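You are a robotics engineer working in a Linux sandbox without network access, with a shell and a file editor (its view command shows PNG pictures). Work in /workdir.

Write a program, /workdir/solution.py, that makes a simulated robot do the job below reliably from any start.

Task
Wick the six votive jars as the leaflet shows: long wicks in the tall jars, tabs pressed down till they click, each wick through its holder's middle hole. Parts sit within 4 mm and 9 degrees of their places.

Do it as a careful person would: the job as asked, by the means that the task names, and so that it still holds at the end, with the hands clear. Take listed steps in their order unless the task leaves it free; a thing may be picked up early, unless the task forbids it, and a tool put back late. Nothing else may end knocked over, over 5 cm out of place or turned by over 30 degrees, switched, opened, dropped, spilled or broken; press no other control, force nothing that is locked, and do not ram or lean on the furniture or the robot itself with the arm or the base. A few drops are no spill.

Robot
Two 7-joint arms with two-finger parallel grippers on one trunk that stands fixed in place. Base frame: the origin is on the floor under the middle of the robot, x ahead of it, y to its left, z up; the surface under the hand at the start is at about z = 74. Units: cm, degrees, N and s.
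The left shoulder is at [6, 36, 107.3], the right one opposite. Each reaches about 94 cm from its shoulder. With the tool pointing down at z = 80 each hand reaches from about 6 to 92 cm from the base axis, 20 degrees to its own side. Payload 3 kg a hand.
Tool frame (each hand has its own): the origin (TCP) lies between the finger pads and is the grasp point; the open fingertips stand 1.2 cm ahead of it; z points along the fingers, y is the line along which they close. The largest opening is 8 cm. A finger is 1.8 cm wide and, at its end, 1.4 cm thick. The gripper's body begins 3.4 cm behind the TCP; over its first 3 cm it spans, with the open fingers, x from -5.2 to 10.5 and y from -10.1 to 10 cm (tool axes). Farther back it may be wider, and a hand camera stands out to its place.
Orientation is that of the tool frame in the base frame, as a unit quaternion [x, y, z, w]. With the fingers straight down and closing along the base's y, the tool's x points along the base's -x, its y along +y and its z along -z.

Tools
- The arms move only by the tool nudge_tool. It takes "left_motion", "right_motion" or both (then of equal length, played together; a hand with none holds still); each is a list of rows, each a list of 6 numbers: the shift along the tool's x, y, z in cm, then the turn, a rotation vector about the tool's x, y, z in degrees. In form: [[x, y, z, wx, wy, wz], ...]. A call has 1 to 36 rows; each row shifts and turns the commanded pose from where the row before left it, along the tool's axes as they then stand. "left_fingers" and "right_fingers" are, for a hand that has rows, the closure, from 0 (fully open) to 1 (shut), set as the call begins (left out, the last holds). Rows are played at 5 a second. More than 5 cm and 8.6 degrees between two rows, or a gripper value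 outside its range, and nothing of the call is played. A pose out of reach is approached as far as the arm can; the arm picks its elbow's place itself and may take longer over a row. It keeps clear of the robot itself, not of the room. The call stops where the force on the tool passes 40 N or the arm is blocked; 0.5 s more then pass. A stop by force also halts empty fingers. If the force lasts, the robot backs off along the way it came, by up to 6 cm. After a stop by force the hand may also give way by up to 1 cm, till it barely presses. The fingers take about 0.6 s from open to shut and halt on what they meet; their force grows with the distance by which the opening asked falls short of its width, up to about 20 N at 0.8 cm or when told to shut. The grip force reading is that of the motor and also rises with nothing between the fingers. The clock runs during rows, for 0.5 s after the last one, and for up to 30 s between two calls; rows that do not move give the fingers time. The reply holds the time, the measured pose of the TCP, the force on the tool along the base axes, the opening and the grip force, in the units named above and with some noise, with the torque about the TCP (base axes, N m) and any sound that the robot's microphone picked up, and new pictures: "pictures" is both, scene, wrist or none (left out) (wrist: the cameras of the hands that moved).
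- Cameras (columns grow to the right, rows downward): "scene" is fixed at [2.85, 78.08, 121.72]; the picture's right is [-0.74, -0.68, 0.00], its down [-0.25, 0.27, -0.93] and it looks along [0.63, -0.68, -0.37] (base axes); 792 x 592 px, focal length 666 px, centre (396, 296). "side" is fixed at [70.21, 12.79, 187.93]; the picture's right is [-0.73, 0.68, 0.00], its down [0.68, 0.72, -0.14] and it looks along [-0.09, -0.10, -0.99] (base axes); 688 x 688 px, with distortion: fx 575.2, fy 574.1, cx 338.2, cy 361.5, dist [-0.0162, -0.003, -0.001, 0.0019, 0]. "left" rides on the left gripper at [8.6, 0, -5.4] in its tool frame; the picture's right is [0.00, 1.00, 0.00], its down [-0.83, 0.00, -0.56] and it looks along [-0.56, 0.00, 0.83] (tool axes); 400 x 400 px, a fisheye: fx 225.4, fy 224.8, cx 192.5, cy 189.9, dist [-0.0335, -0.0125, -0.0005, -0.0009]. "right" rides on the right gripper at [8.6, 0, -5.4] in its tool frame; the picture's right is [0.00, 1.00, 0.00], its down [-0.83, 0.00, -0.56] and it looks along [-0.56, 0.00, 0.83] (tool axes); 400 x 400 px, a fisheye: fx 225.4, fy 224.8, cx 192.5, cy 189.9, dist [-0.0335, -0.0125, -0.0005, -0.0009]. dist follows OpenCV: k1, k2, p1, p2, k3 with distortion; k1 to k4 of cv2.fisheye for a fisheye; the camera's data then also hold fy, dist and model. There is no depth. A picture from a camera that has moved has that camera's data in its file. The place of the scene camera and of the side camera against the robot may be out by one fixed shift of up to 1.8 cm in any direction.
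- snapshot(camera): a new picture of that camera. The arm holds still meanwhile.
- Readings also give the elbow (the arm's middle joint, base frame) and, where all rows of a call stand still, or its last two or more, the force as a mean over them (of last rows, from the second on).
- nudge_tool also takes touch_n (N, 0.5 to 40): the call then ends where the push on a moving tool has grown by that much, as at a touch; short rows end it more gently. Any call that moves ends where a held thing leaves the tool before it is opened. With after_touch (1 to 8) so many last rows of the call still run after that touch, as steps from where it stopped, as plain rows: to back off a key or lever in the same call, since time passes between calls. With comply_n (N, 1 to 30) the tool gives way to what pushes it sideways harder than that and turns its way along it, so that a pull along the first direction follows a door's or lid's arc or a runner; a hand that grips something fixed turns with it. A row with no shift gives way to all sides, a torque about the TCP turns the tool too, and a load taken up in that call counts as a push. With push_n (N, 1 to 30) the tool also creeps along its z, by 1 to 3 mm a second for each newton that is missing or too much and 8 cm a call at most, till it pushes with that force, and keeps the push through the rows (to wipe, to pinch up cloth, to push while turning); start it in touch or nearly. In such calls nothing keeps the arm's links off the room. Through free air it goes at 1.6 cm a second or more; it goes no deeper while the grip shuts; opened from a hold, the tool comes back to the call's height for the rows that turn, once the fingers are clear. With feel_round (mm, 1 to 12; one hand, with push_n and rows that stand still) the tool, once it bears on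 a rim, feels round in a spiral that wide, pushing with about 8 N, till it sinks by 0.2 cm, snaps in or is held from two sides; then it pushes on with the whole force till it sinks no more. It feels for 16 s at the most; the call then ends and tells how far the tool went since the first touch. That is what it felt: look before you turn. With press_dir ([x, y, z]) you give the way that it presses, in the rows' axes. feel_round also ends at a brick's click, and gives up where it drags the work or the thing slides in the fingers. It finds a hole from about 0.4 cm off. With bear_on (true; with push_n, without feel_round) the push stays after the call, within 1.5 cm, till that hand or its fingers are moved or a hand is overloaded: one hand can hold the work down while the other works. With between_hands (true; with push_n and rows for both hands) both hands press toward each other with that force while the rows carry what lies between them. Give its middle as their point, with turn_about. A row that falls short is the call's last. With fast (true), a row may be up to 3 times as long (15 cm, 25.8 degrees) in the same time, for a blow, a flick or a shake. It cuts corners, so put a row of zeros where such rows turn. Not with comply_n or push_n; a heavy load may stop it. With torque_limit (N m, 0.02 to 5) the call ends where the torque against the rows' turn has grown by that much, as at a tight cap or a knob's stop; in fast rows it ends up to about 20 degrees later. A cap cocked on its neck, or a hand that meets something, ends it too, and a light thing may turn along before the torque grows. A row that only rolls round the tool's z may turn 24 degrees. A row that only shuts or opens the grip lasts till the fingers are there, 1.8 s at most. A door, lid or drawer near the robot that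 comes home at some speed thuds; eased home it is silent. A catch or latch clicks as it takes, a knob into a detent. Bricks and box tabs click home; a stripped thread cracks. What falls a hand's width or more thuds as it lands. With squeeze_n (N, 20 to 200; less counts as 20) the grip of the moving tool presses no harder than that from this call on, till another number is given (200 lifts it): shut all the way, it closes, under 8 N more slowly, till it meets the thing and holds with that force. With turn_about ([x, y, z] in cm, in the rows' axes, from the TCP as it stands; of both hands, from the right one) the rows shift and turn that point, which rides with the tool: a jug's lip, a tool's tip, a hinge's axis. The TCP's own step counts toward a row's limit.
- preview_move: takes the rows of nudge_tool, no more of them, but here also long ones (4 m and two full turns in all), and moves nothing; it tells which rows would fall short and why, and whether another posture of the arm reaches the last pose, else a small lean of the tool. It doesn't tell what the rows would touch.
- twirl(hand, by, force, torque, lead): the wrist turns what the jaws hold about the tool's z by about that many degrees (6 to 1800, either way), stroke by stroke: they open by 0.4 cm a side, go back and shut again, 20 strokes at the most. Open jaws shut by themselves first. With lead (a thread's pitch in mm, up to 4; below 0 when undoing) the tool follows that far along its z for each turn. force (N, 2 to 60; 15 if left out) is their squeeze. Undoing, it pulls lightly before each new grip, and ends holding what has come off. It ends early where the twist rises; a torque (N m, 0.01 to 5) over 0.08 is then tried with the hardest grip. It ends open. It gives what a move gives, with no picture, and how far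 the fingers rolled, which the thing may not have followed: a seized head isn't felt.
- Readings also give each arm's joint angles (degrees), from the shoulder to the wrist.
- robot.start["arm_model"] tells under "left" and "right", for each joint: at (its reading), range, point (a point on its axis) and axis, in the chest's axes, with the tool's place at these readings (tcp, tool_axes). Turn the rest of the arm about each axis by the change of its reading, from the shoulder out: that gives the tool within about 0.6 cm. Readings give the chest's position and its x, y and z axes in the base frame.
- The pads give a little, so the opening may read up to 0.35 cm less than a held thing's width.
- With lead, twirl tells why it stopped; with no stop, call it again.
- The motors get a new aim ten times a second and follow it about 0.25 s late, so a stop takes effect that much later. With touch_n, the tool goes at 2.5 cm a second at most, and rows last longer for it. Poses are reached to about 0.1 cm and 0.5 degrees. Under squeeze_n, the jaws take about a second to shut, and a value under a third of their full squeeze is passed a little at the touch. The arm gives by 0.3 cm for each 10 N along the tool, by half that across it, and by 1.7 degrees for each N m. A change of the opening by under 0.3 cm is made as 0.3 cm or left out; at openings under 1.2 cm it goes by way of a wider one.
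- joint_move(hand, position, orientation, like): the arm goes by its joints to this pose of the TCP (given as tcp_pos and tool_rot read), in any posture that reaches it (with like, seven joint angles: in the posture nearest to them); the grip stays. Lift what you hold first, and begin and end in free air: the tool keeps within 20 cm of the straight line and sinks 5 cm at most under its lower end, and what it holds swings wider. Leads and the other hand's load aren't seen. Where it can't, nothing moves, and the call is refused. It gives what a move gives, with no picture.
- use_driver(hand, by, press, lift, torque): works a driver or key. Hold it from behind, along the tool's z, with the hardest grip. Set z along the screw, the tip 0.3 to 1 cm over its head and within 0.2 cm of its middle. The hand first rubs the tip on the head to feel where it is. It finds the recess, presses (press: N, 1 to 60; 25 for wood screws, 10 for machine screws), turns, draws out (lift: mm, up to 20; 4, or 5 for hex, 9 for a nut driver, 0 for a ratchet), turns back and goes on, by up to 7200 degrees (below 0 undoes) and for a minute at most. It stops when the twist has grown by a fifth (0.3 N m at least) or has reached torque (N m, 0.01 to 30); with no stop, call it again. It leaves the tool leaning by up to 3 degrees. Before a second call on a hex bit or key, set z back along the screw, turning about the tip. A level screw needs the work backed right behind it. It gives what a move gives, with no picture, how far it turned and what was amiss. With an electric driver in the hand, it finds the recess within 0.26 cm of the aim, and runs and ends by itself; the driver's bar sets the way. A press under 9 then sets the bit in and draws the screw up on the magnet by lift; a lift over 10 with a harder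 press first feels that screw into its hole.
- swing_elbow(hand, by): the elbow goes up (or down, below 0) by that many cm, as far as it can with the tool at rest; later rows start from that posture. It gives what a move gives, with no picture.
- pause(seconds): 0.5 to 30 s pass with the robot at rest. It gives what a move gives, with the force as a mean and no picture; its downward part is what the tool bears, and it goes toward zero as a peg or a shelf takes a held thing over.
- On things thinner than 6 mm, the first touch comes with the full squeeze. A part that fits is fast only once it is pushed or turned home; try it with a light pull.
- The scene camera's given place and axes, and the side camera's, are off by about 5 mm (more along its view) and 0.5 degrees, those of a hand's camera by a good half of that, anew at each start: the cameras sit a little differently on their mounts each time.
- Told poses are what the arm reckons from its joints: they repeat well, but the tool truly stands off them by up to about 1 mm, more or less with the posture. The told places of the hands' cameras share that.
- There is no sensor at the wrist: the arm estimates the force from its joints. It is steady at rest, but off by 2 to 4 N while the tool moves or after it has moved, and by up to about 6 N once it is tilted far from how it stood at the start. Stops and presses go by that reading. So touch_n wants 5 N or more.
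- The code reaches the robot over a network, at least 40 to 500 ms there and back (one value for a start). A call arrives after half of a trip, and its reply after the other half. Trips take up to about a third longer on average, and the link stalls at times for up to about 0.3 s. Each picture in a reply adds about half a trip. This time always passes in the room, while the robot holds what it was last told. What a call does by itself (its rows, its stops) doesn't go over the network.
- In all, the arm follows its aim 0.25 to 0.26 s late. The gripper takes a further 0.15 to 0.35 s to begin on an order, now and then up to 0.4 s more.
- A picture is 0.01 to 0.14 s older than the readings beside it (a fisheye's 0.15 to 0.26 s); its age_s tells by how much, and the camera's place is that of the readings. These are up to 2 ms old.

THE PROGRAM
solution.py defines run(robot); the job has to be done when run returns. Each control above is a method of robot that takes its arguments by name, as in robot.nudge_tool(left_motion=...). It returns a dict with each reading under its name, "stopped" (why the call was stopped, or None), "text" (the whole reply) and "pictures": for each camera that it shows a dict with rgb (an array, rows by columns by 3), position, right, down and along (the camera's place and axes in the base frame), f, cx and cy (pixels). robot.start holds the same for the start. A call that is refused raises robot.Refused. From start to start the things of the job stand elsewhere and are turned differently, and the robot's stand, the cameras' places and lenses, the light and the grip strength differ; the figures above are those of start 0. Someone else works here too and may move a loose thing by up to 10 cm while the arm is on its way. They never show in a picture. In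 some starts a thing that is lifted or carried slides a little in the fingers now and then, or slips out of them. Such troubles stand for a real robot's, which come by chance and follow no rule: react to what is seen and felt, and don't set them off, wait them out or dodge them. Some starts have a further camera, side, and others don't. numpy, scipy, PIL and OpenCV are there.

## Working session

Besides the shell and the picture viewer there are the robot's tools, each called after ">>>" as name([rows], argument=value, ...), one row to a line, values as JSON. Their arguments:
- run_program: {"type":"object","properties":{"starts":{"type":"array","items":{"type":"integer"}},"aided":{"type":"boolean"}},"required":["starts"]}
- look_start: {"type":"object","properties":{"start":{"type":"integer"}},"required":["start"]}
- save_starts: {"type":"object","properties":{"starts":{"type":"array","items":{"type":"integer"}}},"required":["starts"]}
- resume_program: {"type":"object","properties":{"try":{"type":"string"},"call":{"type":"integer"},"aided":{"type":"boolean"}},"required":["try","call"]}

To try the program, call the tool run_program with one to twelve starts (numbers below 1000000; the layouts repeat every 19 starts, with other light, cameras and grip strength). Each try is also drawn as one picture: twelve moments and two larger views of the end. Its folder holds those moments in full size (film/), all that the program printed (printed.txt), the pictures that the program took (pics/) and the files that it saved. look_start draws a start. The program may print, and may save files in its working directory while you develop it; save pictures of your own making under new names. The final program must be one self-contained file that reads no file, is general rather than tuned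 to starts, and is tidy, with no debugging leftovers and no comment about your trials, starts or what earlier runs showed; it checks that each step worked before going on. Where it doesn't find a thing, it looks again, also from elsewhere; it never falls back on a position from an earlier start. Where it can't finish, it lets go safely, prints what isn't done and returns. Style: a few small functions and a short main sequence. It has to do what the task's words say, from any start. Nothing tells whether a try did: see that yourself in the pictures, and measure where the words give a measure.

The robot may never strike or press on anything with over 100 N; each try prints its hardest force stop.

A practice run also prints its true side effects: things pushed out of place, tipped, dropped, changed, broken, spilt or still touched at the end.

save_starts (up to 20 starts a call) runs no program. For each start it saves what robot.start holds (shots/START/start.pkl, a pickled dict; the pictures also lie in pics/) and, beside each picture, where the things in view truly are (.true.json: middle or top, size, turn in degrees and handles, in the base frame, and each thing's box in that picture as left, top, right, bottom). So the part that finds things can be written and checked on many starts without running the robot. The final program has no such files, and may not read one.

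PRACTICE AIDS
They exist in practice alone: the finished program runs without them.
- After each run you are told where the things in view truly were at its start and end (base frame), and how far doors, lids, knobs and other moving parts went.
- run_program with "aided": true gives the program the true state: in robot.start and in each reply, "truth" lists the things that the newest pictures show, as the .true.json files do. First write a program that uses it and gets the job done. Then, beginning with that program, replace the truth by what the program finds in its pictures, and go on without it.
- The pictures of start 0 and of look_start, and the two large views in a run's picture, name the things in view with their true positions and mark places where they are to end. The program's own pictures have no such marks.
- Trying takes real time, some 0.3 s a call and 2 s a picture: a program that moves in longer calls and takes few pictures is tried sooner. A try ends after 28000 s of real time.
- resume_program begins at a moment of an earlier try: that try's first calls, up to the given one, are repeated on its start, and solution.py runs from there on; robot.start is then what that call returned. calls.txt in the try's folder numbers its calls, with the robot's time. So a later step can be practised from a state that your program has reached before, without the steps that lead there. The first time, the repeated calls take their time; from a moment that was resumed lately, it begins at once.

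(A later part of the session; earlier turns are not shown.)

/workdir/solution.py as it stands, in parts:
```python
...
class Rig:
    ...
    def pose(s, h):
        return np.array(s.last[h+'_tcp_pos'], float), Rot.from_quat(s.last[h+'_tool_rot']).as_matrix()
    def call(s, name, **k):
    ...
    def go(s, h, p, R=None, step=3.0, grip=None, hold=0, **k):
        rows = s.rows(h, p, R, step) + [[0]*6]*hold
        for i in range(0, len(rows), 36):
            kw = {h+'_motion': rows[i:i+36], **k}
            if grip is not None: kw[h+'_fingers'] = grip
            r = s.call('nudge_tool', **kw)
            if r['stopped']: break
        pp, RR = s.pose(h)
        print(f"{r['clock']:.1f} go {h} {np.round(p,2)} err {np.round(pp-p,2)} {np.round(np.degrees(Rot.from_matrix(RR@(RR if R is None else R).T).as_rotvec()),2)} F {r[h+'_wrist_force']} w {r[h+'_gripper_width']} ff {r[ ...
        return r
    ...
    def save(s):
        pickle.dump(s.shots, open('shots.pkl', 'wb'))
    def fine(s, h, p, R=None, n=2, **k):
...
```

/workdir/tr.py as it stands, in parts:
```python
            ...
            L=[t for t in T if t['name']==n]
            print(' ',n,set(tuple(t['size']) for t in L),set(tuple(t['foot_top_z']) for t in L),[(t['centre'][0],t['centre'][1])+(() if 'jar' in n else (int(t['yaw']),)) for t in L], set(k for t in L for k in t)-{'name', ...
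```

View /workdir/pics/a.png

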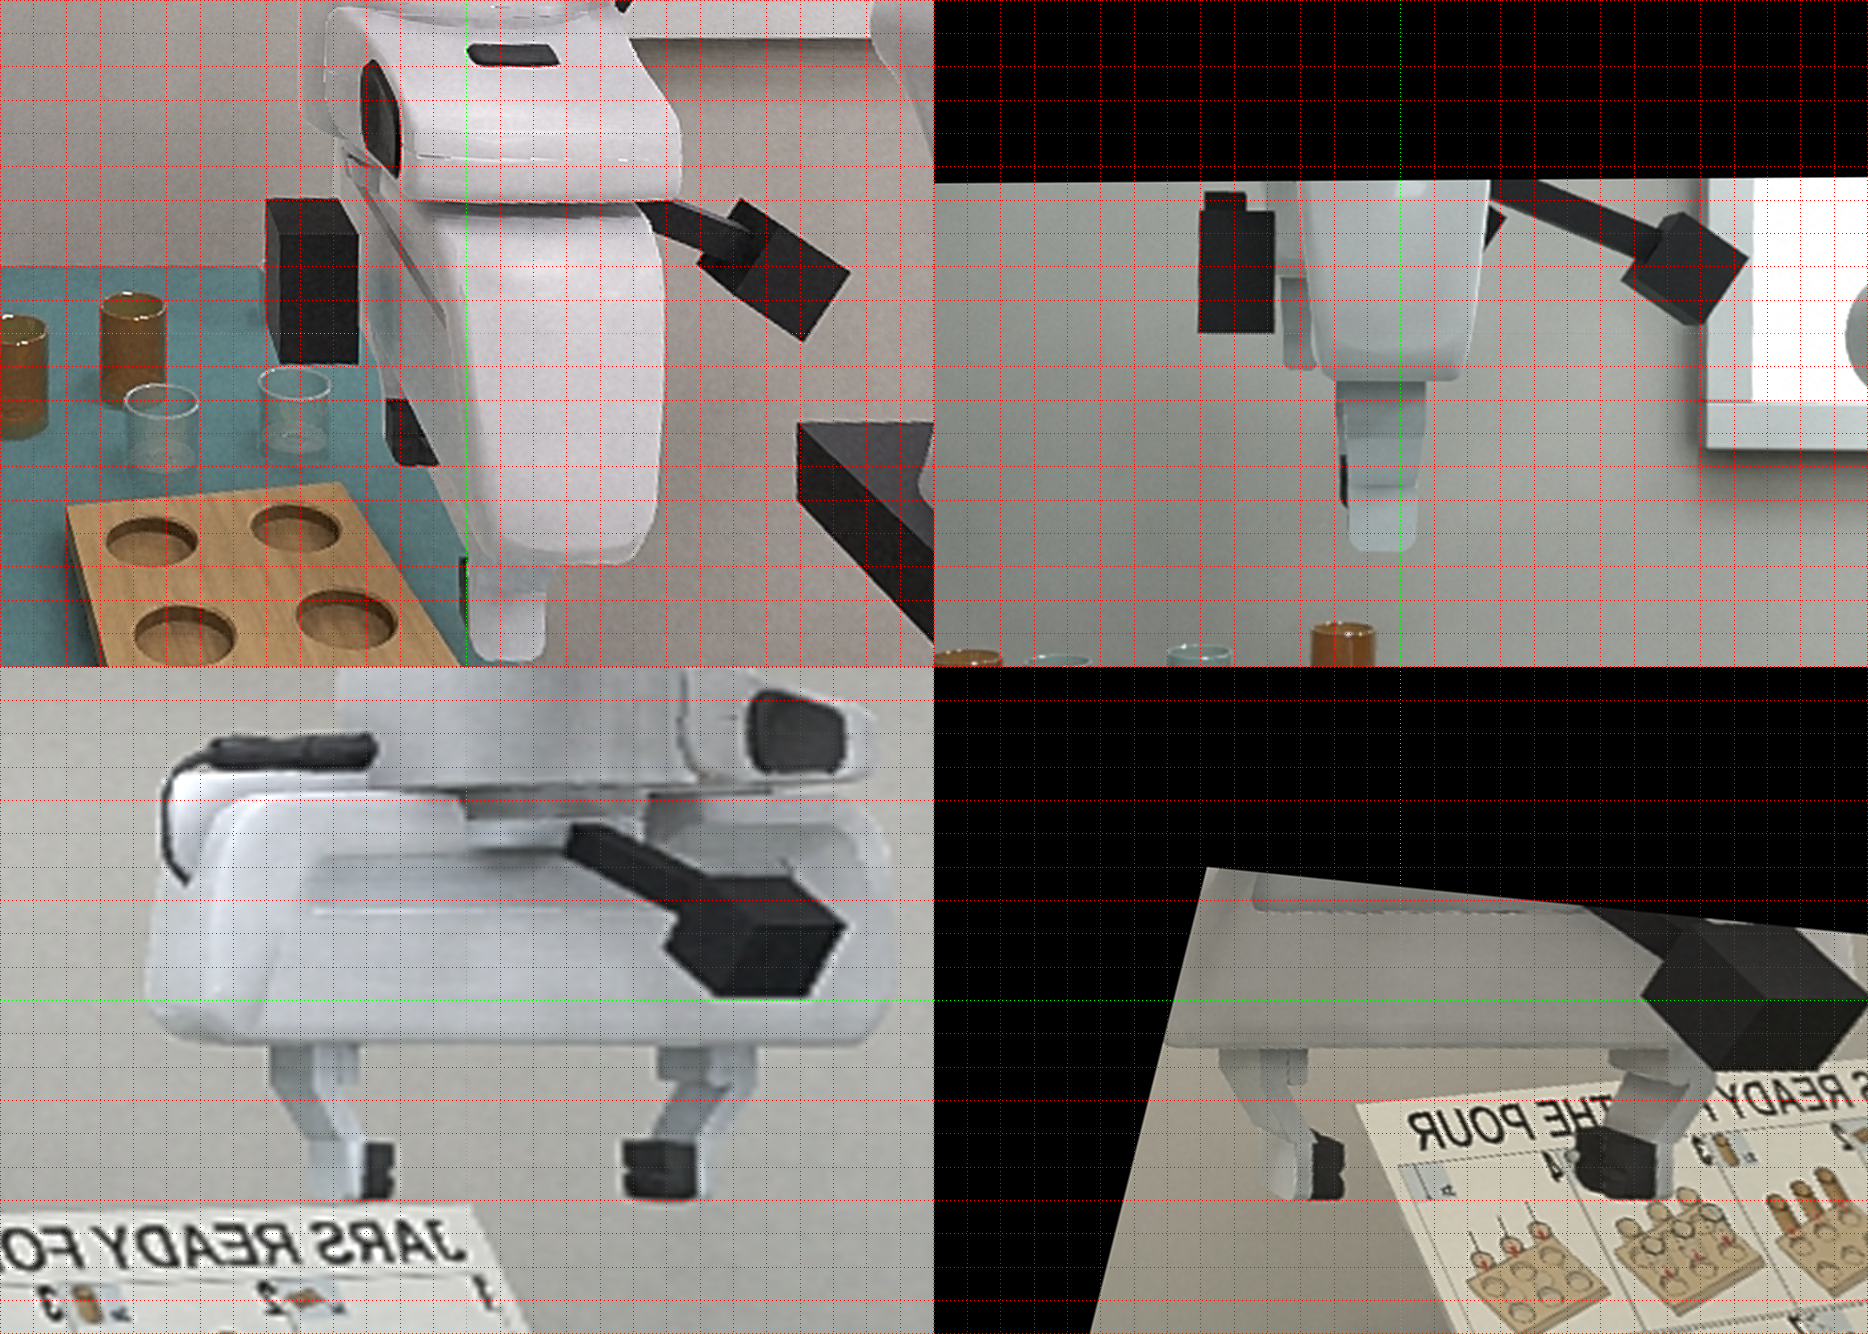

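View /workdir/pics/b.png

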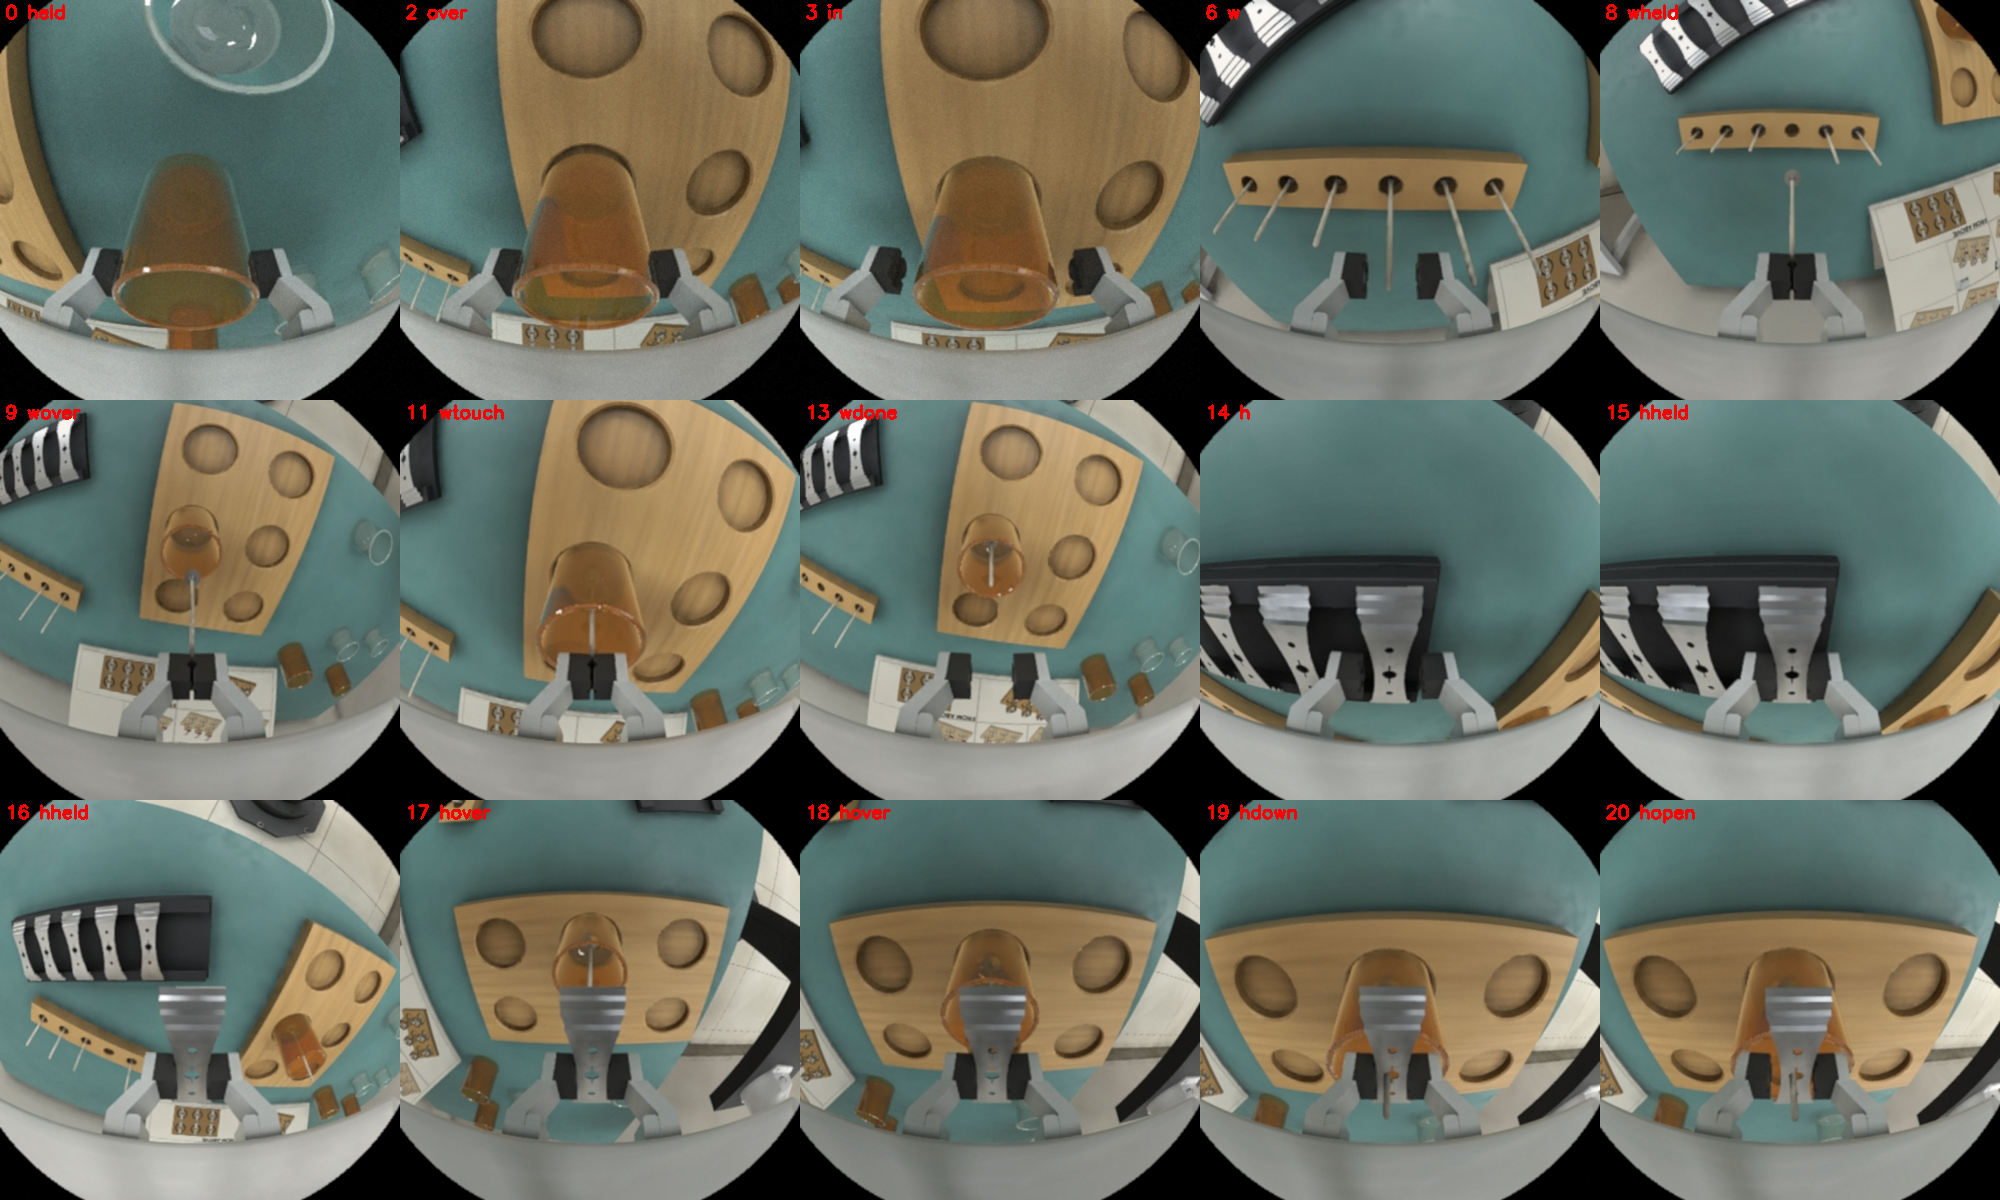

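```bash
cd /workdir; cat > dev/a1.py <<'E'
import numpy as np, pickle, cv2, time
from scipy.spatial.transform import Rotation as Rot
UP = np.array([0., 0., 1.])
STILL = [0.] * 6
def ori(yaw=0, tilt=0):
    return Rot.from_euler('ZY', [yaw, -tilt], degrees=True).as_matrix() @ np.diag([-1., 1., -1.])
def wrap(a): return (a + 180) % 360 - 180
SH = []
class Arm:
    def __init__(s, robot, name):
        s.robot, s.name = robot, name
        s.side = 1 if name == 'left' else -1
        s.shoulder = np.array([6, 36 * s.side, 107.3])
        s.read(robot.start); s.sync()
        s.aim = np.r_[s.pos, np.degrees(np.arctan2(-s.rot[1,0], -s.rot[0,0])), 0]
    def read(s, r):
        s.reply = r
        s.pos = np.array(r[s.name + '_tcp_pos'], float)
        s.rot = Rot.from_quat(r[s.name + '_tool_rot']).as_matrix()
        s.width = r[s.name + '_gripper_width']; s.force = np.array(r[s.name + '_wrist_force'])
    def sync(s): s.cpos, s.crot = s.pos, s.rot
    def play(s, rows, gap=None, tag=None, **k):
        if gap is not None: k[s.name + '_fingers'] = float(np.clip(1 - gap / 8, 0, 1))
        for i in range(0, len(rows), 36):
            last = i + 36 >= len(rows)
            r = s.robot.nudge_tool(**{s.name + '_motion': rows[i:i + 36]}, pictures='wrist' if tag and last else 'none', **k)
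            s.read(r)
            if r['stopped']: break
        if r['stopped'] or 'push_n' in k: s.sync()
        if tag and s.name in r['pictures']:
            d = dict(r['pictures'][s.name]); d['tag'] = tag; d['cam'] = s.name; d['read'] = {a: b for a, b in r.items() if a not in ('pictures', 'text')}; SH.append(d)
        ex = [l for l in r['text'].split('\n') if not l.startswith(('left', 'right', 'chest', 'clock', 'stopped in row'))]
        if ex or (r['stopped'] and 'as much as was asked' not in r['stopped']): print('   !!', r['clock'], ex, r['stopped'])
        return r
    def move(s, *way, step=4.0, tag=None, **k):
        rows = []
        for goal in way:
            goal = np.array(goal, float); start = np.r_[s.cpos, s.aim[3:]]
            d = goal - start
            n = int(np.ceil(max(np.linalg.norm(d[:3]) / step, np.hypot(d[3], d[4]) / 7.5, 1)))
            for i in range(1, n + 1):
                q = start + d * i / n; R = ori(*q[3:])
                rows.append([*map(float, s.crot.T @ (q[:3] - s.cpos)), *map(float, Rot.from_matrix(s.crot.T @ R).as_rotvec(degrees=True))])
                s.cpos, s.crot = q[:3], R
            s.aim = goal
        r = s.play(rows + [STILL] * (2 if tag else 0), tag=tag, **k)
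        e = s.pos - s.cpos; a = Rot.from_matrix(s.rot @ s.crot.T).as_rotvec(degrees=True)
        if np.linalg.norm(e) > 0.15 or np.linalg.norm(a) > 0.7:
            print('   off', s.name, r['clock'], np.round(s.aim, 1), np.round(e, 2), np.round(a, 1)); s.sync()
        return r
    def grip(s, gap, n=3, **k): return s.play([STILL] * n, gap=gap, **k)
    def stretch(s, p, yaw, tilt):
        z = ori(yaw, tilt)[:, 2]; w = np.array(p) - 20.7 * z - s.shoulder; a = w @ z
        return np.hypot(a, np.linalg.norm(w - a * z) - 8.8)
    def az(s, p): return np.degrees(np.arctan2(p[1] - s.shoulder[1], p[0] - s.shoulder[0]))
    def unwind(s, p, yaw):
        mid = s.az(p) - 45 * s.side
        return mid + wrap(yaw - mid)
def hand_points(gap):
    def box(x, y, z): return np.stack(np.meshgrid(np.arange(x[0], x[1] + .01, (x[1]-x[0])/np.ceil(x[1]-x[0])), np.arange(y[0], y[1] + .01, (y[1]-y[0])/np.ceil(y[1]-y[0])), [z]), -1).reshape(-1, 3)
    P = [box((-2.3, 2.3), (-10.2, 10.2), -3.4), box((-3.3, 3.3), (-10.4, 10.4), -7), box((-5.3, -3), (-4.5, 4.5), -5), box((7, 10.7), (-1.5, 1.5), -5)]
    for sg in (1, -1):
        P += [box((-.9, .9), (gap / 2, gap / 2 + 1.4), 1.2) * [1, sg, 1], box((-1.1, 1.1), (gap / 2 + 1, gap / 2 + 2.7), -1.8) * [1, sg, 1]]
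    return np.vstack(P)
def clearance(p, yaw, tilt, gap, obs):
    obs = np.array([o for o in obs if np.hypot(o[0] - p[0], o[1] - p[1]) > 2]).reshape(-1, 4)
    if not len(obs): return 9
    X = p + hand_points(gap) @ ori(yaw, tilt).T
    d = np.hypot(X[:, None, 0] - obs[:, 0], X[:, None, 1] - obs[:, 1]) - obs[:, 2]; h = X[:, None, 2] - obs[:, 3]
    return np.maximum(d, h).min()
def best(arm, p, yaws, tilt, gap, obs):
    out = []
    for yaw in yaws:
        yaw = arm.unwind(p, yaw); rel = yaw - arm.az(p)
        if abs(rel + 45 * arm.side) > 155: continue
        st = arm.stretch(p, yaw, tilt)
        if st > 71: continue
        c = clearance(np.array(p), yaw, tilt, gap, obs)
        out.append((abs(rel) / 90 + 2 * max(0, st - 68.5) + 10 * max(0, 1.5 - c) ** 2, yaw))
    return min(out) if out else (1e3, 0)
ANY = range(-180, 180, 15)
def plan(arms, a, ya, ga, b, yb, gb, obs, tilts):
    out = []
    for arm in arms:
        for t in tilts:
            c1, y1 = best(arm, a, ya, t, ga, obs); c2, y2 = best(arm, b, yb, t, gb, obs)
            out.append((c1 + c2 + abs(t) / 8, arm.name, y1, y2, t))
    return min(out)
def run(robot):
    L, R = Arm(robot, 'left'), Arm(robot, 'right'); arms = {'left': L, 'right': R}
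    cur = [L]
    def T(name): return [t for t in cur[0].reply['truth'] if name in t['name']]
    def C(t): return np.array(t['centre'])
    def use(a):
        if a is not cur[0]:
            o = cur[0]; o.move([*o.aim[:2], 100, *o.aim[3:]], [45, 45 * o.side, 104, 0, 0]); a.read(o.reply); cur[0] = a
    def st(t): return f"{t['centre']} y{t['yaw']} t{t['tilt']}"
    def rel(a, t): return f"{np.round(C(t) - a.pos, 2)} y{wrap(t['yaw'] - a.aim[3]):.0f} t{t['tilt']} w{a.width}"
    def viewpose(target, yaw, tilt, dist):
        Rm = ori(yaw, tilt); cam = np.array(target) - dist * (Rm @ [-.56, 0, .83])
        return [*(cam - Rm @ [8.6, 0, -5.4]), yaw, tilt]
    try:
        for p in ([70, 18, 104, 0, -20], [72, 52, 104, 0, -20], [55, 60, 104, 0, -20]): L.move(p, tag='survey')
        b = T('board')[0]; c = C(b); yb = wrap(2 * b['yaw']) / 2
        hs = T('holder'); hc = np.mean([C(h) for h in hs], 0) + .4 * UP
        az = L.az(c)
        for yaw, tilt, d in ((-75, -20, 24), (0, -10, 26), (60, -20, 24)): L.move(viewpose(c + UP, az + yaw, tilt, d), tag='calboard')
        L.move([45, 45, 104, 0, 0]); cur[0] = R
        for p in ([70, -20, 104, 0, -20], [55, -20, 104, 0, -20]): R.move(p, tag='survey')
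        az = R.az(hc)
        for yaw, tilt, d in ((-70, -15, 21), (0, 0, 22), (80, -15, 21)): R.move(viewpose(hc, az + yaw, tilt, d), tag='calrack')
        use(L); h0 = max((C(h) for h in hs), key=lambda p: p[1]) + .4 * UP; az = L.az(h0)
        for yaw, tilt, d in ((-70, 0, 21), (0, 0, 22), (70, 0, 21)): L.move(viewpose(h0, az + yaw, tilt, d), tag='calrack')
        L.move([*L.aim[:2], 96, *L.aim[3:]])
        b = T('board')[0]; c = C(b); yb = wrap(2 * b['yaw']) / 2
        u = np.array([np.cos(np.radians(yb)), np.sin(np.radians(yb)), 0]); v = np.cross(UP, u)
        if v @ [1, -.5, 0] < 0: v = -v
        rows = {k: sorted([c + sg * 5 * v + i * 10 * u for i in (-1, 0, 1)], key=lambda p: p[1] + .3 * p[0]) for k, sg in (('tall', 1), ('short', -1))}
        hy = np.degrees(np.arctan2(v[1], v[0]))
        W = sorted([C(t) for t in T('long')], key=lambda p: -p[1]); e = (W[2] - W[0]) / np.linalg.norm(W[2] - W[0])
        wicks = [np.r_[(W[1] + e * 4 * (i - 1))[:2], 84.5 if i < 3 else 82.1] for i in range(6)]
        stood = [[*w[:2], .2, w[2]] for w in wicks]
        def obs(): return [[*t['centre'][:2], 2.9, t['foot_top_z'][1]] for t in T('jar')] + [o for o in stood if o]
        for kind, H in (('tall', 7.8), ('short', 5.4)):
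            todo = [0, 1, 2]
            for P in rows[kind]:
                i = min(todo, key=lambda i: np.linalg.norm(C(T(kind)[i]) - c)); todo.remove(i)
                for attempt in range(3):
                    t = T(kind)[i]
                    if t['tilt'] > 10: print('   lying', st(t)); break
                    a = C(t) + (H / 2 - .8) * UP; q = np.r_[P[:2], 75 + H - .8]
                    cost, _, y1, y2, tl = plan([L], a, ANY, 8, q, ANY, 7, obs(), (0, -10, -20, -30, -40))
                    L.move([*a[:2], 88, y1, tl] if attempt else [*a[:2], max(L.aim[2], 88), y1, tl], [*a[:2], a[2] + 6, y1, tl], gap=8, tag='prejar ' + kind)
                    t2 = T(kind)[i]
                    if np.linalg.norm(C(t2) - C(t)) > .15: print('   MOVED', kind, st(t), '->', st(t2), L.reply['clock']); continue
                    L.move([*a, y1, tl], step=2); L.grip(0)
                    print(L.reply['clock'], kind, i, 'plan', round(cost, 1), round(y1), round(y2), tl, 'grip', rel(L, T(kind)[i]))
                    L.move([*a[:2], 84 + H, y1, tl], [*q[:2], 84 + H, y2, tl], [*q[:2], q[2] + 2.2, y2, tl], tag='heldjar ' + kind)
                    print('      over', rel(L, T(kind)[i]))
                    if L.width < 5 or np.linalg.norm(C(T(kind)[i]) - L.pos) > 6: print('   LOST', st(T(kind)[i])); L.move([*q[:2], 92, y2, tl], tag='lost'); continue
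                    off = C(T(kind)[i]) - L.pos; q[:2] -= off[:2]
                    L.move([*q[:2], q[2] + 1.8, y2, tl]); L.move([*(q - .5 * UP), y2, tl], step=.5, touch_n=6)
                    dz = L.pos[2] - q[2]
                    L.grip(7); L.move([*q[:2], 88, y2, tl], tag='setjar ' + kind)
                    print('      set dz', round(dz, 2), st(T(kind)[i]), np.round(P, 2)); break
        def near(name, P): return min(T(name), key=lambda t: np.linalg.norm(C(t)[:2] - P[:2]))
        for k, kind, H in ((0, 'tall', 7.8), (3, 'short', 5.4)):
            for i, P in enumerate(rows[kind][::-1]):
                j = near('jar', P)
                if np.linalg.norm(C(j)[:2] - P[:2]) > 1: continue
                a = wicks[k + i] - .2 * UP; q = np.r_[C(j)[:2], a[2] + .7]
                cost, n, y1, y2, tl = plan([L, R], a, ANY, 2.4, q, ANY, 2.4, obs(), (0, 10, 20, 30))
                print('wick', k + i, 'plan', round(cost, 1), n, round(y1), round(y2), tl)
                if cost > 100: continue
                A = arms[n]; use(A)
                A.move([*A.aim[:2], max(A.aim[2], 90), *A.aim[3:]], [*a[:2], 90, y1, tl], [*a[:2], a[2] + 4, y1, tl], gap=2.4, tag='prewick')
                idx = T('long').index(near('long', a))
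                if k == 0 and np.linalg.norm(C(T('long')[idx])[:2] - a[:2]) > .3: print('   MOVED wick', [st(t) for t in T('long')]); continue
                A.move([*a, y1, tl], step=2); A.grip(0); stood[k + i] = None
                if k == 0: print(A.reply['clock'], '  grip', rel(A, T('long')[idx]))
                A.move([*a[:2], a[2] + 11, y1, tl], [*q[:2], a[2] + 11, y2, tl], tag='heldwick ' + kind)
                if k == 0: print('      over', rel(A, T('long')[idx]))
                if A.width < .05: print('   LOST wick', A.width); continue
                A.move([*q[:2], q[2] + .7, y2, tl], step=3)
                r = A.move([*q[:2], q[2] - .9, y2, tl], step=.2, touch_n=14)
                print('      press', round(A.pos[2] - q[2], 2), A.force, r.get('heard'), A.width, (r['stopped'] or '')[:20])
                A.grip(2); A.move([*q[:2], 90, y2, tl], tag='setwick ' + kind); stood.append([*q[:2], .2, q[2] + .2])
                if k == 0: print('      set', st(T('long')[idx]), 'jar', st(near('jar', P)))
        order = sorted(range(6), key=lambda i: -C(T('holder')[i])[1])
        for k, kind, H in ((0, 'tall', 7.8), (3, 'short', 5.4)):
            for i, P in enumerate(rows[kind][::-1]):
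                j = near('jar', P); idx = order[2 * i + (k > 0)]; h = T('holder')[idx]
                if np.linalg.norm(C(j)[:2] - P[:2]) > 1: continue
                tip = [o for o in stood if o and np.hypot(o[0] - P[0], o[1] - P[1]) < 1]
                if not tip: continue
                a = np.r_[C(h)[:2], 76.9 + .8]; q = np.r_[C(j)[:2], 75.1 + H + .8]
                if k == 0: q[:2] = C(near('long', P))[:2]
                cost, n, y1, y2, tl = plan([L, R], a, [h['yaw'], h['yaw'] + 180], 2.6, q, [hy, hy + 180], 2, obs(), (0,))
                print('holder', idx, 'plan', round(cost, 1), n, round(y1), round(y2), tl)
                if cost > 100: continue
                A = arms[n]; use(A)
                A.move([*A.aim[:2], max(A.aim[2], 88), *A.aim[3:]], [*a[:2], 88, y1, tl], [*a[:2], a[2] + 5, y1, tl], gap=2.6, tag='prehold')
                if np.linalg.norm(C(T('holder')[idx]) - C(h)) > .15: print('   MOVED holder', st(h), st(T('holder')[idx])); continue
                A.move([*a, y1, tl], step=2); A.grip(0, tag='griphold')
                print(A.reply['clock'], '  grip', rel(A, T('holder')[idx]))
                A.move([*a[:2], 88.5, y1, tl], [*q[:2], 88.5, y2, tl], [*q[:2], q[2] + 3.2, y2, tl], tag='heldhold')
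                print('      over', rel(A, T('holder')[idx]))
                if A.width < 1: print('   LOST', st(T('holder')[idx])); continue
                A.move([*q[:2], q[2] - .4, y2, tl], step=.5, touch_n=5)
                dz = A.pos[2] - q[2]
                A.grip(A.width + .45, tag='openhold'); A.move([*q[:2], 88, y2, tl], step=2, tag='sethold')
                print('      set dz', round(dz, 2), A.width, st(T('holder')[idx]), round(hy), 'jar', st(near('jar', P)))
        cur[0].move([*cur[0].aim[:2], 100, *cur[0].aim[3:]], tag='end')
    finally:
        pickle.dump(SH, open('shots.pkl', 'wb'))
E
cp dev/a1.py solution.py
```

```text
(no output)
```

>>> run_program(starts=[1,3,4,5], aided=true)

```text
start 1: the program crashed; ended at 374 s after 138 calls; force stops 0; side effects: none; picture: runs/004_start1/film.png
truly, at the start (base frame, cm): pouring board middle [48.3, 23.7, 75.1], turned 6.0 degrees; tall votive jar middle [52.4, 55.3, 77.9], turned 172.0 degrees; small wick holder middle [34.7, 4.9, 76.5], turned 24.0 degrees; tall votive jar middle [57.2, 66.8, 77.9], turned -52.0 degrees; small wick holder middle [36.4, 0.9, 76.5], turned 24.0 degrees; tall votive jar middle [36.1, 57.7, 77.9], turned 144.0 degrees; small wick holder middle [38.1, -3.0, 76.5], turned 24.0 degrees; short votive jar middle [60.8, 49.0, 76.7], turned 83.0 degrees; small wick holder middle [39.9, -6.9, 76.5], turned 24.0 degrees; short votive jar middle [34.4, 43.9, 76.7], turned 174.0 degrees; small wick holder middle [41.6, -10.9, 76.5], turned 24.0 degrees; short votive jar middle [40.6, 75.1, 76.7], turned -126.0 degrees; small wick holder middle [43.3, -14.8, 76.5], turned 24.0 degrees; long wick middle [59.2, -1.1, 79.7], turned 123.0 degrees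; long wick middle [61.3, -4.4, 79.7], turned 123.0 degrees; long wick middle [63.5, -7.8, 79.7], turned 123.0 degrees
truly, at the end (base frame, cm): pouring board middle [48.3, 23.7, 75.1], turned 6.0 degrees; tall votive jar middle [38.9, 17.7, 78.9], turned 111.0 degrees; small wick holder middle [58.7, 19.9, 82.5], turned 96.0 degrees; tall votive jar middle [58.7, 19.9, 78.9], turned -96.0 degrees; small wick holder middle [36.4, 0.9, 76.5], turned 24.0 degrees; tall votive jar middle [48.9, 18.8, 78.9], turned 97.0 degrees; small wick holder middle [49.0, 18.9, 82.5], turned 94.0 degrees; short votive jar middle [47.8, 28.6, 77.7], turned 143.0 degrees; small wick holder middle [39.9, -6.9, 76.5], turned 24.0 degrees; short votive jar middle [37.7, 27.6, 77.7], turned 114.0 degrees; small wick holder middle [38.9, 17.6, 82.5], turned 96.0 degrees; short votive jar middle [57.7, 29.7, 77.7], turned -111.0 degrees; small wick holder middle [43.3, -14.8, 76.5], turned 24.0 degrees; long wick middle [58.7, 19.9, 80.5], turned 138.0 degrees; long wick middle [48.9, 18.8, 80.5], turned 135.0 degrees; long wick middle [38.9, 17.7, 80.5], turned 123.0 degrees
ch as was asked; the commanded pose now lies on the row's line, as far along as the tool got
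      press 0.15 [-0.4 -0.8  1.7] snap 0.14 stopped in row 9 (ri
wick 5 plan 0.0 right 15 60 0
   !! 304.3 ['heard: snap'] stopped in row 9 (right hand): the force on the tool changed by as much as was asked; the commanded pose now lies on the row's line, as far along as the tool got
      press -0.04 [ 1.8 -0.2  1.5] snap 0.17 stopped in row 9 (ri
holder 0 plan 0.9 right 24 96 0
   off right 311.9 [34.7  4.9 82.7 24.   0. ] [-0.09 -0.15 -0.05] [ 0.1  0.  -0.2]
315.7   grip [-0.11 -0.01 -1.25] y0 t0 w1.34
      over [-0.02 -0.04 -1.33] y0 t0 w1.34
      set dz 0.12 1.74 [58.7, 19.9, 82.5] y96.0 t0 -84 jar [58.7, 19.9, 78.9] y-96.0 t0
holder 2 plan 0.7 right 24 96 0
   off right 333.6 [38.1 -3.  77.7 24.   0. ] [-0.07  0.04 -0.13] [ 0.   0.  -0.1]
335.6   grip [ 0.08 -0.03 -1.08] y0 t0 w1.34
      over [-0.04  0.14 -1.08] y0 t0 w1.34
      set dz -0.07 1.74 [49.0, 18.9, 82.5] y94.0 t0 -84 jar [48.9, 18.8, 78.9] y97.0 t0
holder 4 plan 0.5 right 24 96 0
   off right 353.7 [ 41.6 -10.9  77.7  24.    0. ] [ 0.12 -0.01 -0.1 ] [0.1 0.2 0.1]
355.8   grip [-0.07  0.02 -1.13] y0 t0 w1.34
   off right 360.3 [38.9 17.7 86.9 96.   0. ] [-0.17 -0.02  0.01] [-0.1 -0.4  0. ]
      over [-0.03 -0.08 -1.11] y0 t1 w1.34
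      set dz -0.02 1.74 [38.9, 17.6, 82.5] y96.0 t0 -84 jar [38.9, 17.7, 78.9] y111.0 t0
holder 1 plan 1.7 left 24 -84 0
   off right 369.5 [ 45. -45. 104.   0.   0.] [-6.09 62.65 -5.25] [ 0.   0.1 96. ]
   off left 372.9 [36.4  0.9 82.7 24.   0. ] [ 6.98 35.69 18.25] [ -0.5  -0.1 -19.6]
Traceback (most recent call last):
  File "solution.py", line 184, in run
    A.move([*a, y1, tl], step=2); A.grip(0, tag='griphold')
    ~~~~~~^^^^^^^^^^^^^^^^^^^^^^
  File "solution.py", line 46, in move
    r = s.play(rows + [STILL] * (2 if tag else 0), tag=tag, **k)
  File "solution.py", line 26, in play
    r = s.robot.nudge_tool(**{s.name + '_motion': rows[i:i + 36]}, pictures='wrist' if tag and last else 'none', **k)
Refused: row 1 steps farther than a row can; nothing moved

start 3: the program crashed; ended at 89 s after 36 calls; force stops 0; side effects: none; picture: runs/004_start3/film.png
truly, at the start (base frame, cm): pouring board middle [63.3, 19.9, 75.1], turned 81.0 degrees; tall votive jar middle [70.3, 54.5, 77.9], turned 154.0 degrees; small wick holder middle [57.6, -0.9, 76.5], turned 11.0 degrees; tall votive jar middle [80.2, 49.6, 77.9], turned 173.0 degrees; small wick holder middle [58.4, -5.1, 76.5], turned 11.0 degrees; tall votive jar middle [87.0, 59.8, 77.9], turned -74.0 degrees; small wick holder middle [59.2, -9.4, 76.5], turned 11.0 degrees; short votive jar middle [57.9, 45.1, 76.7], turned 74.0 degrees; small wick holder middle [60.0, -13.6, 76.5], turned 11.0 degrees; short votive jar middle [54.8, 69.9, 76.7], turned 169.0 degrees; small wick holder middle [60.8, -17.8, 76.5], turned 11.0 degrees; short votive jar middle [68.5, 42.2, 76.7], turned 165.0 degrees; small wick holder middle [61.5, -22.1, 76.5], turned 11.0 degrees; long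 wick middle [80.6, -3.3, 79.7], turned 100.0 degrees; long wick middle [81.3, -7.3, 79.7], turned 100.0 degrees; long wick middle [81.9, -11.2, 79.7], turned 100.0 degrees
truly, at the end (base frame, cm): pouring board middle [63.3, 19.9, 75.1], turned 81.0 degrees; tall votive jar middle [68.2, 19.1, 78.9], turned 94.0 degrees; small wick holder middle [57.6, -0.9, 76.5], turned 11.0 degrees; tall votive jar middle [66.6, 9.2, 78.9], turned 128.0 degrees; small wick holder middle [58.4, -5.1, 76.5], turned 11.0 degrees; tall votive jar middle [92.9, 59.5, 77.9], turned -74.0 degrees; small wick holder middle [59.2, -9.4, 76.5], turned 11.0 degrees; short votive jar middle [57.9, 45.1, 76.7], turned 74.0 degrees; small wick holder middle [60.0, -13.6, 76.5], turned 11.0 degrees; short votive jar middle [54.8, 69.9, 76.7], turned 169.0 degrees; small wick holder middle [60.8, -17.8, 76.5], turned 11.0 degrees; short votive jar middle [68.5, 42.2, 76.7], turned 165.0 degrees; small wick holder middle [61.5, -22.1, 76.5], turned 11.0 degrees; long wick middle [80.6, -3.3, 79.7], turned 100.0 degrees; long wick middle [81.3, -7.3, 79.7], turned 100.0 degrees; long wick middle [81.9, -11.2, 79.7], turned 100.0 degrees
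   off left 53.0 [80.2 49.6 87.  15.   0. ] [0.11 0.01 0.11] [-0.1 -0.1 -0.1]
56.2 tall 1 plan 0.1 15 -30 0 grip [-0.05  0.02 -3.09] y158 t0 w5.8
      over [-0.07  0.05 -3.06] y158 t1 w5.8
      set dz 0.0 [66.6, 9.2, 78.9] y128.0 t0 [66.67  9.24 75.1 ]
73.2 tall 0 plan 0.3 15 -45 0 grip [ 0.02 -0.02 -3.02] y139 t0 w5.78
      over [ 0.04  0.06 -3.08] y139 t0 w5.78
      set dz -0.03 [68.2, 19.1, 78.9] y94.0 t0 [68.24 19.12 75.1 ]
   off left 87.1 [  87.    59.8   87.  -135.   -30. ] [ 0.12 -0.08 -0.16] [-0.4  0.1 -0.2]
   MOVED tall [87.0, 59.8, 77.9] y-74.0 t0 -> [92.9, 59.5, 77.9] y-74.0 t0 87.1
   off left 88.7 [92.9 59.5 87.   0.   0. ] [-4.81  0.19  0.04] [  24.3   16.4 -109.4]
Traceback (most recent call last):
  File "solution.py", line 136, in run
    L.move([*a, y1, tl], step=2); L.grip(0)
    ~~~~~~^^^^^^^^^^^^^^^^^^^^^^
  File "solution.py", line 46, in move
    r = s.play(rows + [STILL] * (2 if tag else 0), tag=tag, **k)
  File "solution.py", line 26, in play
    r = s.robot.nudge_tool(**{s.name + '_motion': rows[i:i + 36]}, pictures='wrist' if tag and last else 'none', **k)
Refused: row 1 steps farther than a row can; nothing moved

start 4: the program crashed; ended at 76 s after 31 calls; force stops 0; side effects: none; picture: runs/004_start4/film.png
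truly, at the start (base frame, cm): pouring board middle [64.1, 10.8, 75.1], turned -109.0 degrees; tall votive jar middle [70.0, 39.3, 77.9], turned 157.0 degrees; small wick holder middle [60.9, -13.0, 76.5], turned 18.0 degrees; tall votive jar middle [54.9, 52.9, 77.9], turned 115.0 degrees; small wick holder middle [62.2, -17.1, 76.5], turned 18.0 degrees; tall votive jar middle [72.2, 52.0, 77.9], turned 8.0 degrees; small wick holder middle [63.5, -21.2, 76.5], turned 18.0 degrees; short votive jar middle [81.8, 44.0, 76.7], turned 97.0 degrees; small wick holder middle [64.8, -25.3, 76.5], turned 18.0 degrees; short votive jar middle [83.5, 30.8, 76.7], turned 90.0 degrees; small wick holder middle [66.1, -29.4, 76.5], turned 18.0 degrees; short votive jar middle [57.2, 41.5, 76.7], turned -93.0 degrees; small wick holder middle [67.4, -33.5, 76.5], turned 18.0 degrees; long wick middle [78.9, -11.8, 79.7], turned 89.0 degrees; long wick middle [78.8, -15.8, 79.7], turned 89.0 degrees; long wick middle [78.8, -19.8, 79.7], turned 89.0 degrees
truly, at the end (base frame, cm): pouring board middle [64.1, 10.8, 75.1], turned -109.0 degrees; tall votive jar middle [65.5, -0.3, 78.9], turned 127.0 degrees; small wick holder middle [60.9, -13.0, 76.5], turned 18.0 degrees; tall votive jar middle [54.9, 52.9, 77.9], turned 115.0 degrees; small wick holder middle [62.2, -17.1, 76.5], turned 18.0 degrees; tall votive jar middle [69.6, 56.6, 76.9], turned 55.0 degrees; small wick holder middle [63.5, -21.2, 76.5], turned 18.0 degrees; short votive jar middle [81.9, 43.5, 76.7], turned 98.0 degrees; small wick holder middle [64.8, -25.3, 76.5], turned 18.0 degrees; short votive jar middle [83.5, 30.8, 76.7], turned 90.0 degrees; small wick holder middle [66.1, -29.4, 76.5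], turned 18.0 degrees; short votive jar middle [57.2, 41.5, 76.7], turned -93.0 degrees; small wick holder middle [67.4, -33.5, 76.5], turned 18.0 degrees; long wick middle [78.9, -11.8, 79.7], turned 89.0 degrees; long wick middle [78.8, -15.8, 79.7], turned 89.0 degrees; long wick middle [78.8, -19.8, 79.7], turned 89.0 degrees
   off left 53.3 [70.  39.3 81.   0.   0. ] [ 0.13 -0.02  0.17] [-0.1  0.1 -0.1]
55.1 tall 0 plan 0.0 0 -30 0 grip [-0.13 -0.08 -3.23] y157 t0 w5.79
   off left 59.1 [ 65.6  -0.3  84.2 -30.    0. ] [ 0.02  0.03 -0.17] [ 0.1 -0.3 -0.1]
      over [-0.09  0.05 -3.23] y157 t0 w5.79
      set dz 0.14 [65.5, -0.3, 78.9] y127.0 t0 [65.57 -0.28 75.1 ]
   off left 68.5 [72.2 52.  87.  15.   0. ] [-0.24  0.05  0.02] [0.3 0.5 0.2]
   MOVED tall [72.2, 52.0, 77.9] y8.0 t0 -> [80.3, 51.2, 77.9] y7.0 t0 68.5
74.3 tall 2 plan 0.8 60 -45 0 grip [ 0.03 -0.02 -3.12] y-53 t0 w5.73
   !! 76.1 [] stopped in row 6 (left hand): the held thing left the tool; the commanded pose is now the measured one
      over [ -8.55  13.01 -14.84] y99 t89 w0.0
   LOST [69.6, 56.5, 77.0] y54.0 t89
Traceback (most recent call last):
  File "solution.py", line 140, in run
    if L.width < 5 or np.linalg.norm(C(T(kind)[i]) - L.pos) > 6: print('   LOST', st(T(kind)[i])); L.move([*q[:2], 92, y2, tl], tag='lost'); continue
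                                                                                                   ~~~~~~^^^^^^^^^^^^^^^^^^^^^^^^^^^^^^^^^^
  File "solution.py", line 46, in move
    r = s.play(rows + [STILL] * (2 if tag else 0), tag=tag, **k)
  File "solution.py", line 26, in play
    r = s.robot.nudge_tool(**{s.name + '_motion': rows[i:i + 36]}, pictures='wrist' if tag and last else 'none', **k)
Refused: row 1 steps farther than a row can; nothing moved

start 5: the program ran to its end; ended at 375 s after 160 calls; force stops 0; side effects: none; picture: runs/004_start5/film.png
truly, at the start (base frame, cm): pouring board middle [53.9, 14.7, 75.1], turned 167.0 degrees; tall votive jar middle [62.6, 32.7, 77.9], turned 93.0 degrees; small wick holder middle [50.7, -10.8, 76.5], turned 4.0 degrees; tall votive jar middle [44.0, 66.2, 77.9], turned 17.0 degrees; small wick holder middle [51.0, -15.1, 76.5], turned 4.0 degrees; tall votive jar middle [45.8, 55.4, 77.9], turned -170.0 degrees; small wick holder middle [51.3, -19.4, 76.5], turned 4.0 degrees; short votive jar middle [47.2, 36.6, 76.7], turned 149.0 degrees; small wick holder middle [51.6, -23.7, 76.5], turned 4.0 degrees; short votive jar middle [64.0, 53.0, 76.7], turned 79.0 degrees; small wick holder middle [51.9, -27.9, 76.5], turned 4.0 degrees; short votive jar middle [54.8, 48.1, 76.7], turned -155.0 degrees; small wick holder middle [52.2, -32.2, 76.5], turned 4.0 degrees; long wick middle [63.0, -8.0, 79.7], turned 86.0 degrees; long wick middle [62.7, -12.0, 79.7], turned 86.0 degrees; long wick middle [62.5, -16.0, 79.7], turned 86.0 degrees
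truly, at the end (base frame, cm): pouring board middle [53.9, 14.7, 75.1], turned 167.0 degrees; tall votive jar middle [43.0, 12.1, 78.9], turned 62.0 degrees; small wick holder middle [62.5, 7.6, 82.5], turned 77.0 degrees; tall votive jar middle [62.6, 7.7, 78.9], turned -59.0 degrees; small wick holder middle [64.7, 17.3, 80.1], turned -103.0 degrees; tall votive jar middle [52.8, 9.8, 78.9], turned 130.0 degrees; small wick holder middle [52.8, 9.8, 82.5], turned 77.0 degrees; short votive jar middle [45.2, 21.7, 77.7], turned 89.0 degrees; small wick holder middle [55.0, 19.6, 80.1], turned -103.0 degrees; short votive jar middle [64.7, 17.3, 77.7], turned 95.0 degrees; small wick holder middle [43.1, 12.1, 82.5], turned 77.0 degrees; short votive jar middle [55.0, 19.6, 77.7], turned 130.0 degrees; small wick holder middle [45.2, 21.7, 80.1], turned 77.0 degrees; long wick middle [62.6, 7.7, 80.5], turned 100.0 degrees; long wick middle [52.8, 9.8, 80.6], turned 96.0 degrees; long wick middle [43.0, 12.1, 80.5], turned 98.0 degrees
d): the force on the tool changed by as much as was asked; the commanded pose now lies on the row's line, as far along as the tool got
      press -0.01 [0.7 0.8 0.5] snap 0.15 stopped in row 9 (ri
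wick 5 plan 0.1 right 15 60 0
   off right 244.9 [ 61.7 -28.   85.9  15.    0. ] [-0.25 -0.1  -0.09] [ 0.1  0.4 -0.3]
   !! 256.3 ['heard: snap'] stopped in row 9 (right hand): the force on the tool changed by as much as was asked; the commanded pose now lies on the row's line, as far along as the tool got
      press 0.03 [ 0.3  0.3 -0.4] snap 0.18 stopped in row 9 (ri
holder 0 plan 0.7 right 4 77 0
   off right 263.1 [ 50.7 -10.8  82.7   4.    0. ] [-0.16 -0.09  0.06] [-0.3 -0.   0. ]
266.1   grip [-0.07 -0.06 -1.19] y0 t0 w1.35
   off right 270.1 [62.6  7.7 86.9 77.   0. ] [ 0.16 -0.03  0.04] [ 0.2  0.1 -0.2]
      over [-0.06 -0.07 -1.24] y0 t0 w1.35
   off right 276.1 [62.6  7.7 88.  77.   0. ] [-0.13 -0.08 -0.01] [-0.4 -0.3 -0.2]
      set dz 0.02 1.77 [62.5, 7.6, 82.5] y77.0 t0 -103 jar [62.6, 7.7, 78.9] y-59.0 t0
holder 2 plan 0.5 right 4 77 0
282.8   grip [ 0.01 -0.07 -1.22] y0 t0 w1.35
      over [-0.04  0.06 -1.24] y0 t0 w1.35
      set dz 0.05 1.77 [52.8, 9.8, 82.5] y77.0 t0 -103 jar [52.8, 9.8, 78.9] y130.0 t0
holder 4 plan 0.3 right 4 77 0
   off right 296.4 [ 51.9 -27.9  82.7   4.    0. ] [ 0.18  0.   -0.01] [0.1 0.3 0.5]
299.4   grip [ 0.03 -0.05 -1.2 ] y0 t0 w1.35
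      over [ 0.   -0.03 -1.22] y0 t0 w1.35
      set dz 0.02 1.77 [43.1, 12.1, 82.5] y77.0 t0 -103 jar [43.0, 12.1, 78.9] y62.0 t0
holder 1 plan 1.5 left 4 -103 0
   off right 313.9 [ 45. -45. 104.   0.   0.] [ 0.26 -0.14 -0.11] [0.2 0.  0.5]
   off left 320.2 [ 51.  -15.1  77.7   4.    0. ] [ 0.02 -0.01 -0.21] [-0.1 -0.   0.1]
321.9   grip [ 0.    0.01 -0.99] y0 t0 w1.38
   off left 326.8 [  64.7   17.3   84.5 -103.     0. ] [ 0.04 -0.05  0.18] [ 0.2 -0.   0.2]
      over [ 0.06  0.05 -1.08] y0 t0 w1.38
      set dz -0.18 1.8 [64.7, 17.3, 80.1] y-103.0 t0 -103 jar [64.7, 17.3, 77.7] y95.0 t0
holder 3 plan 1.6 left 4 -103 0
341.2   grip [-0.02 -0.01 -1.23] y0 t0 w1.35
      over [ 0.03  0.04 -1.31] y0 t0 w1.35
      set dz 0.07 1.77 [55.0, 19.6, 80.1] y-103.0 t0 -103 jar [55.0, 19.6, 77.7] y130.0 t0
holder 5 plan 1.8 right 4 77 0
362.3   grip [-0.03  0.02 -1.15] y0 t0 w1.35
   off right 367.1 [45.2 21.7 84.5 77.   0. ] [-0.07  0.02 -0.19] [-0.1  0.2  0.1]
      over [-0.03 -0.02 -1.21] y0 t0 w1.35
      set dz -0.03 1.77 [45.2, 21.7, 80.1] y77.0 t0 -103 jar [45.2, 21.7, 77.7] y89.0 t0
```

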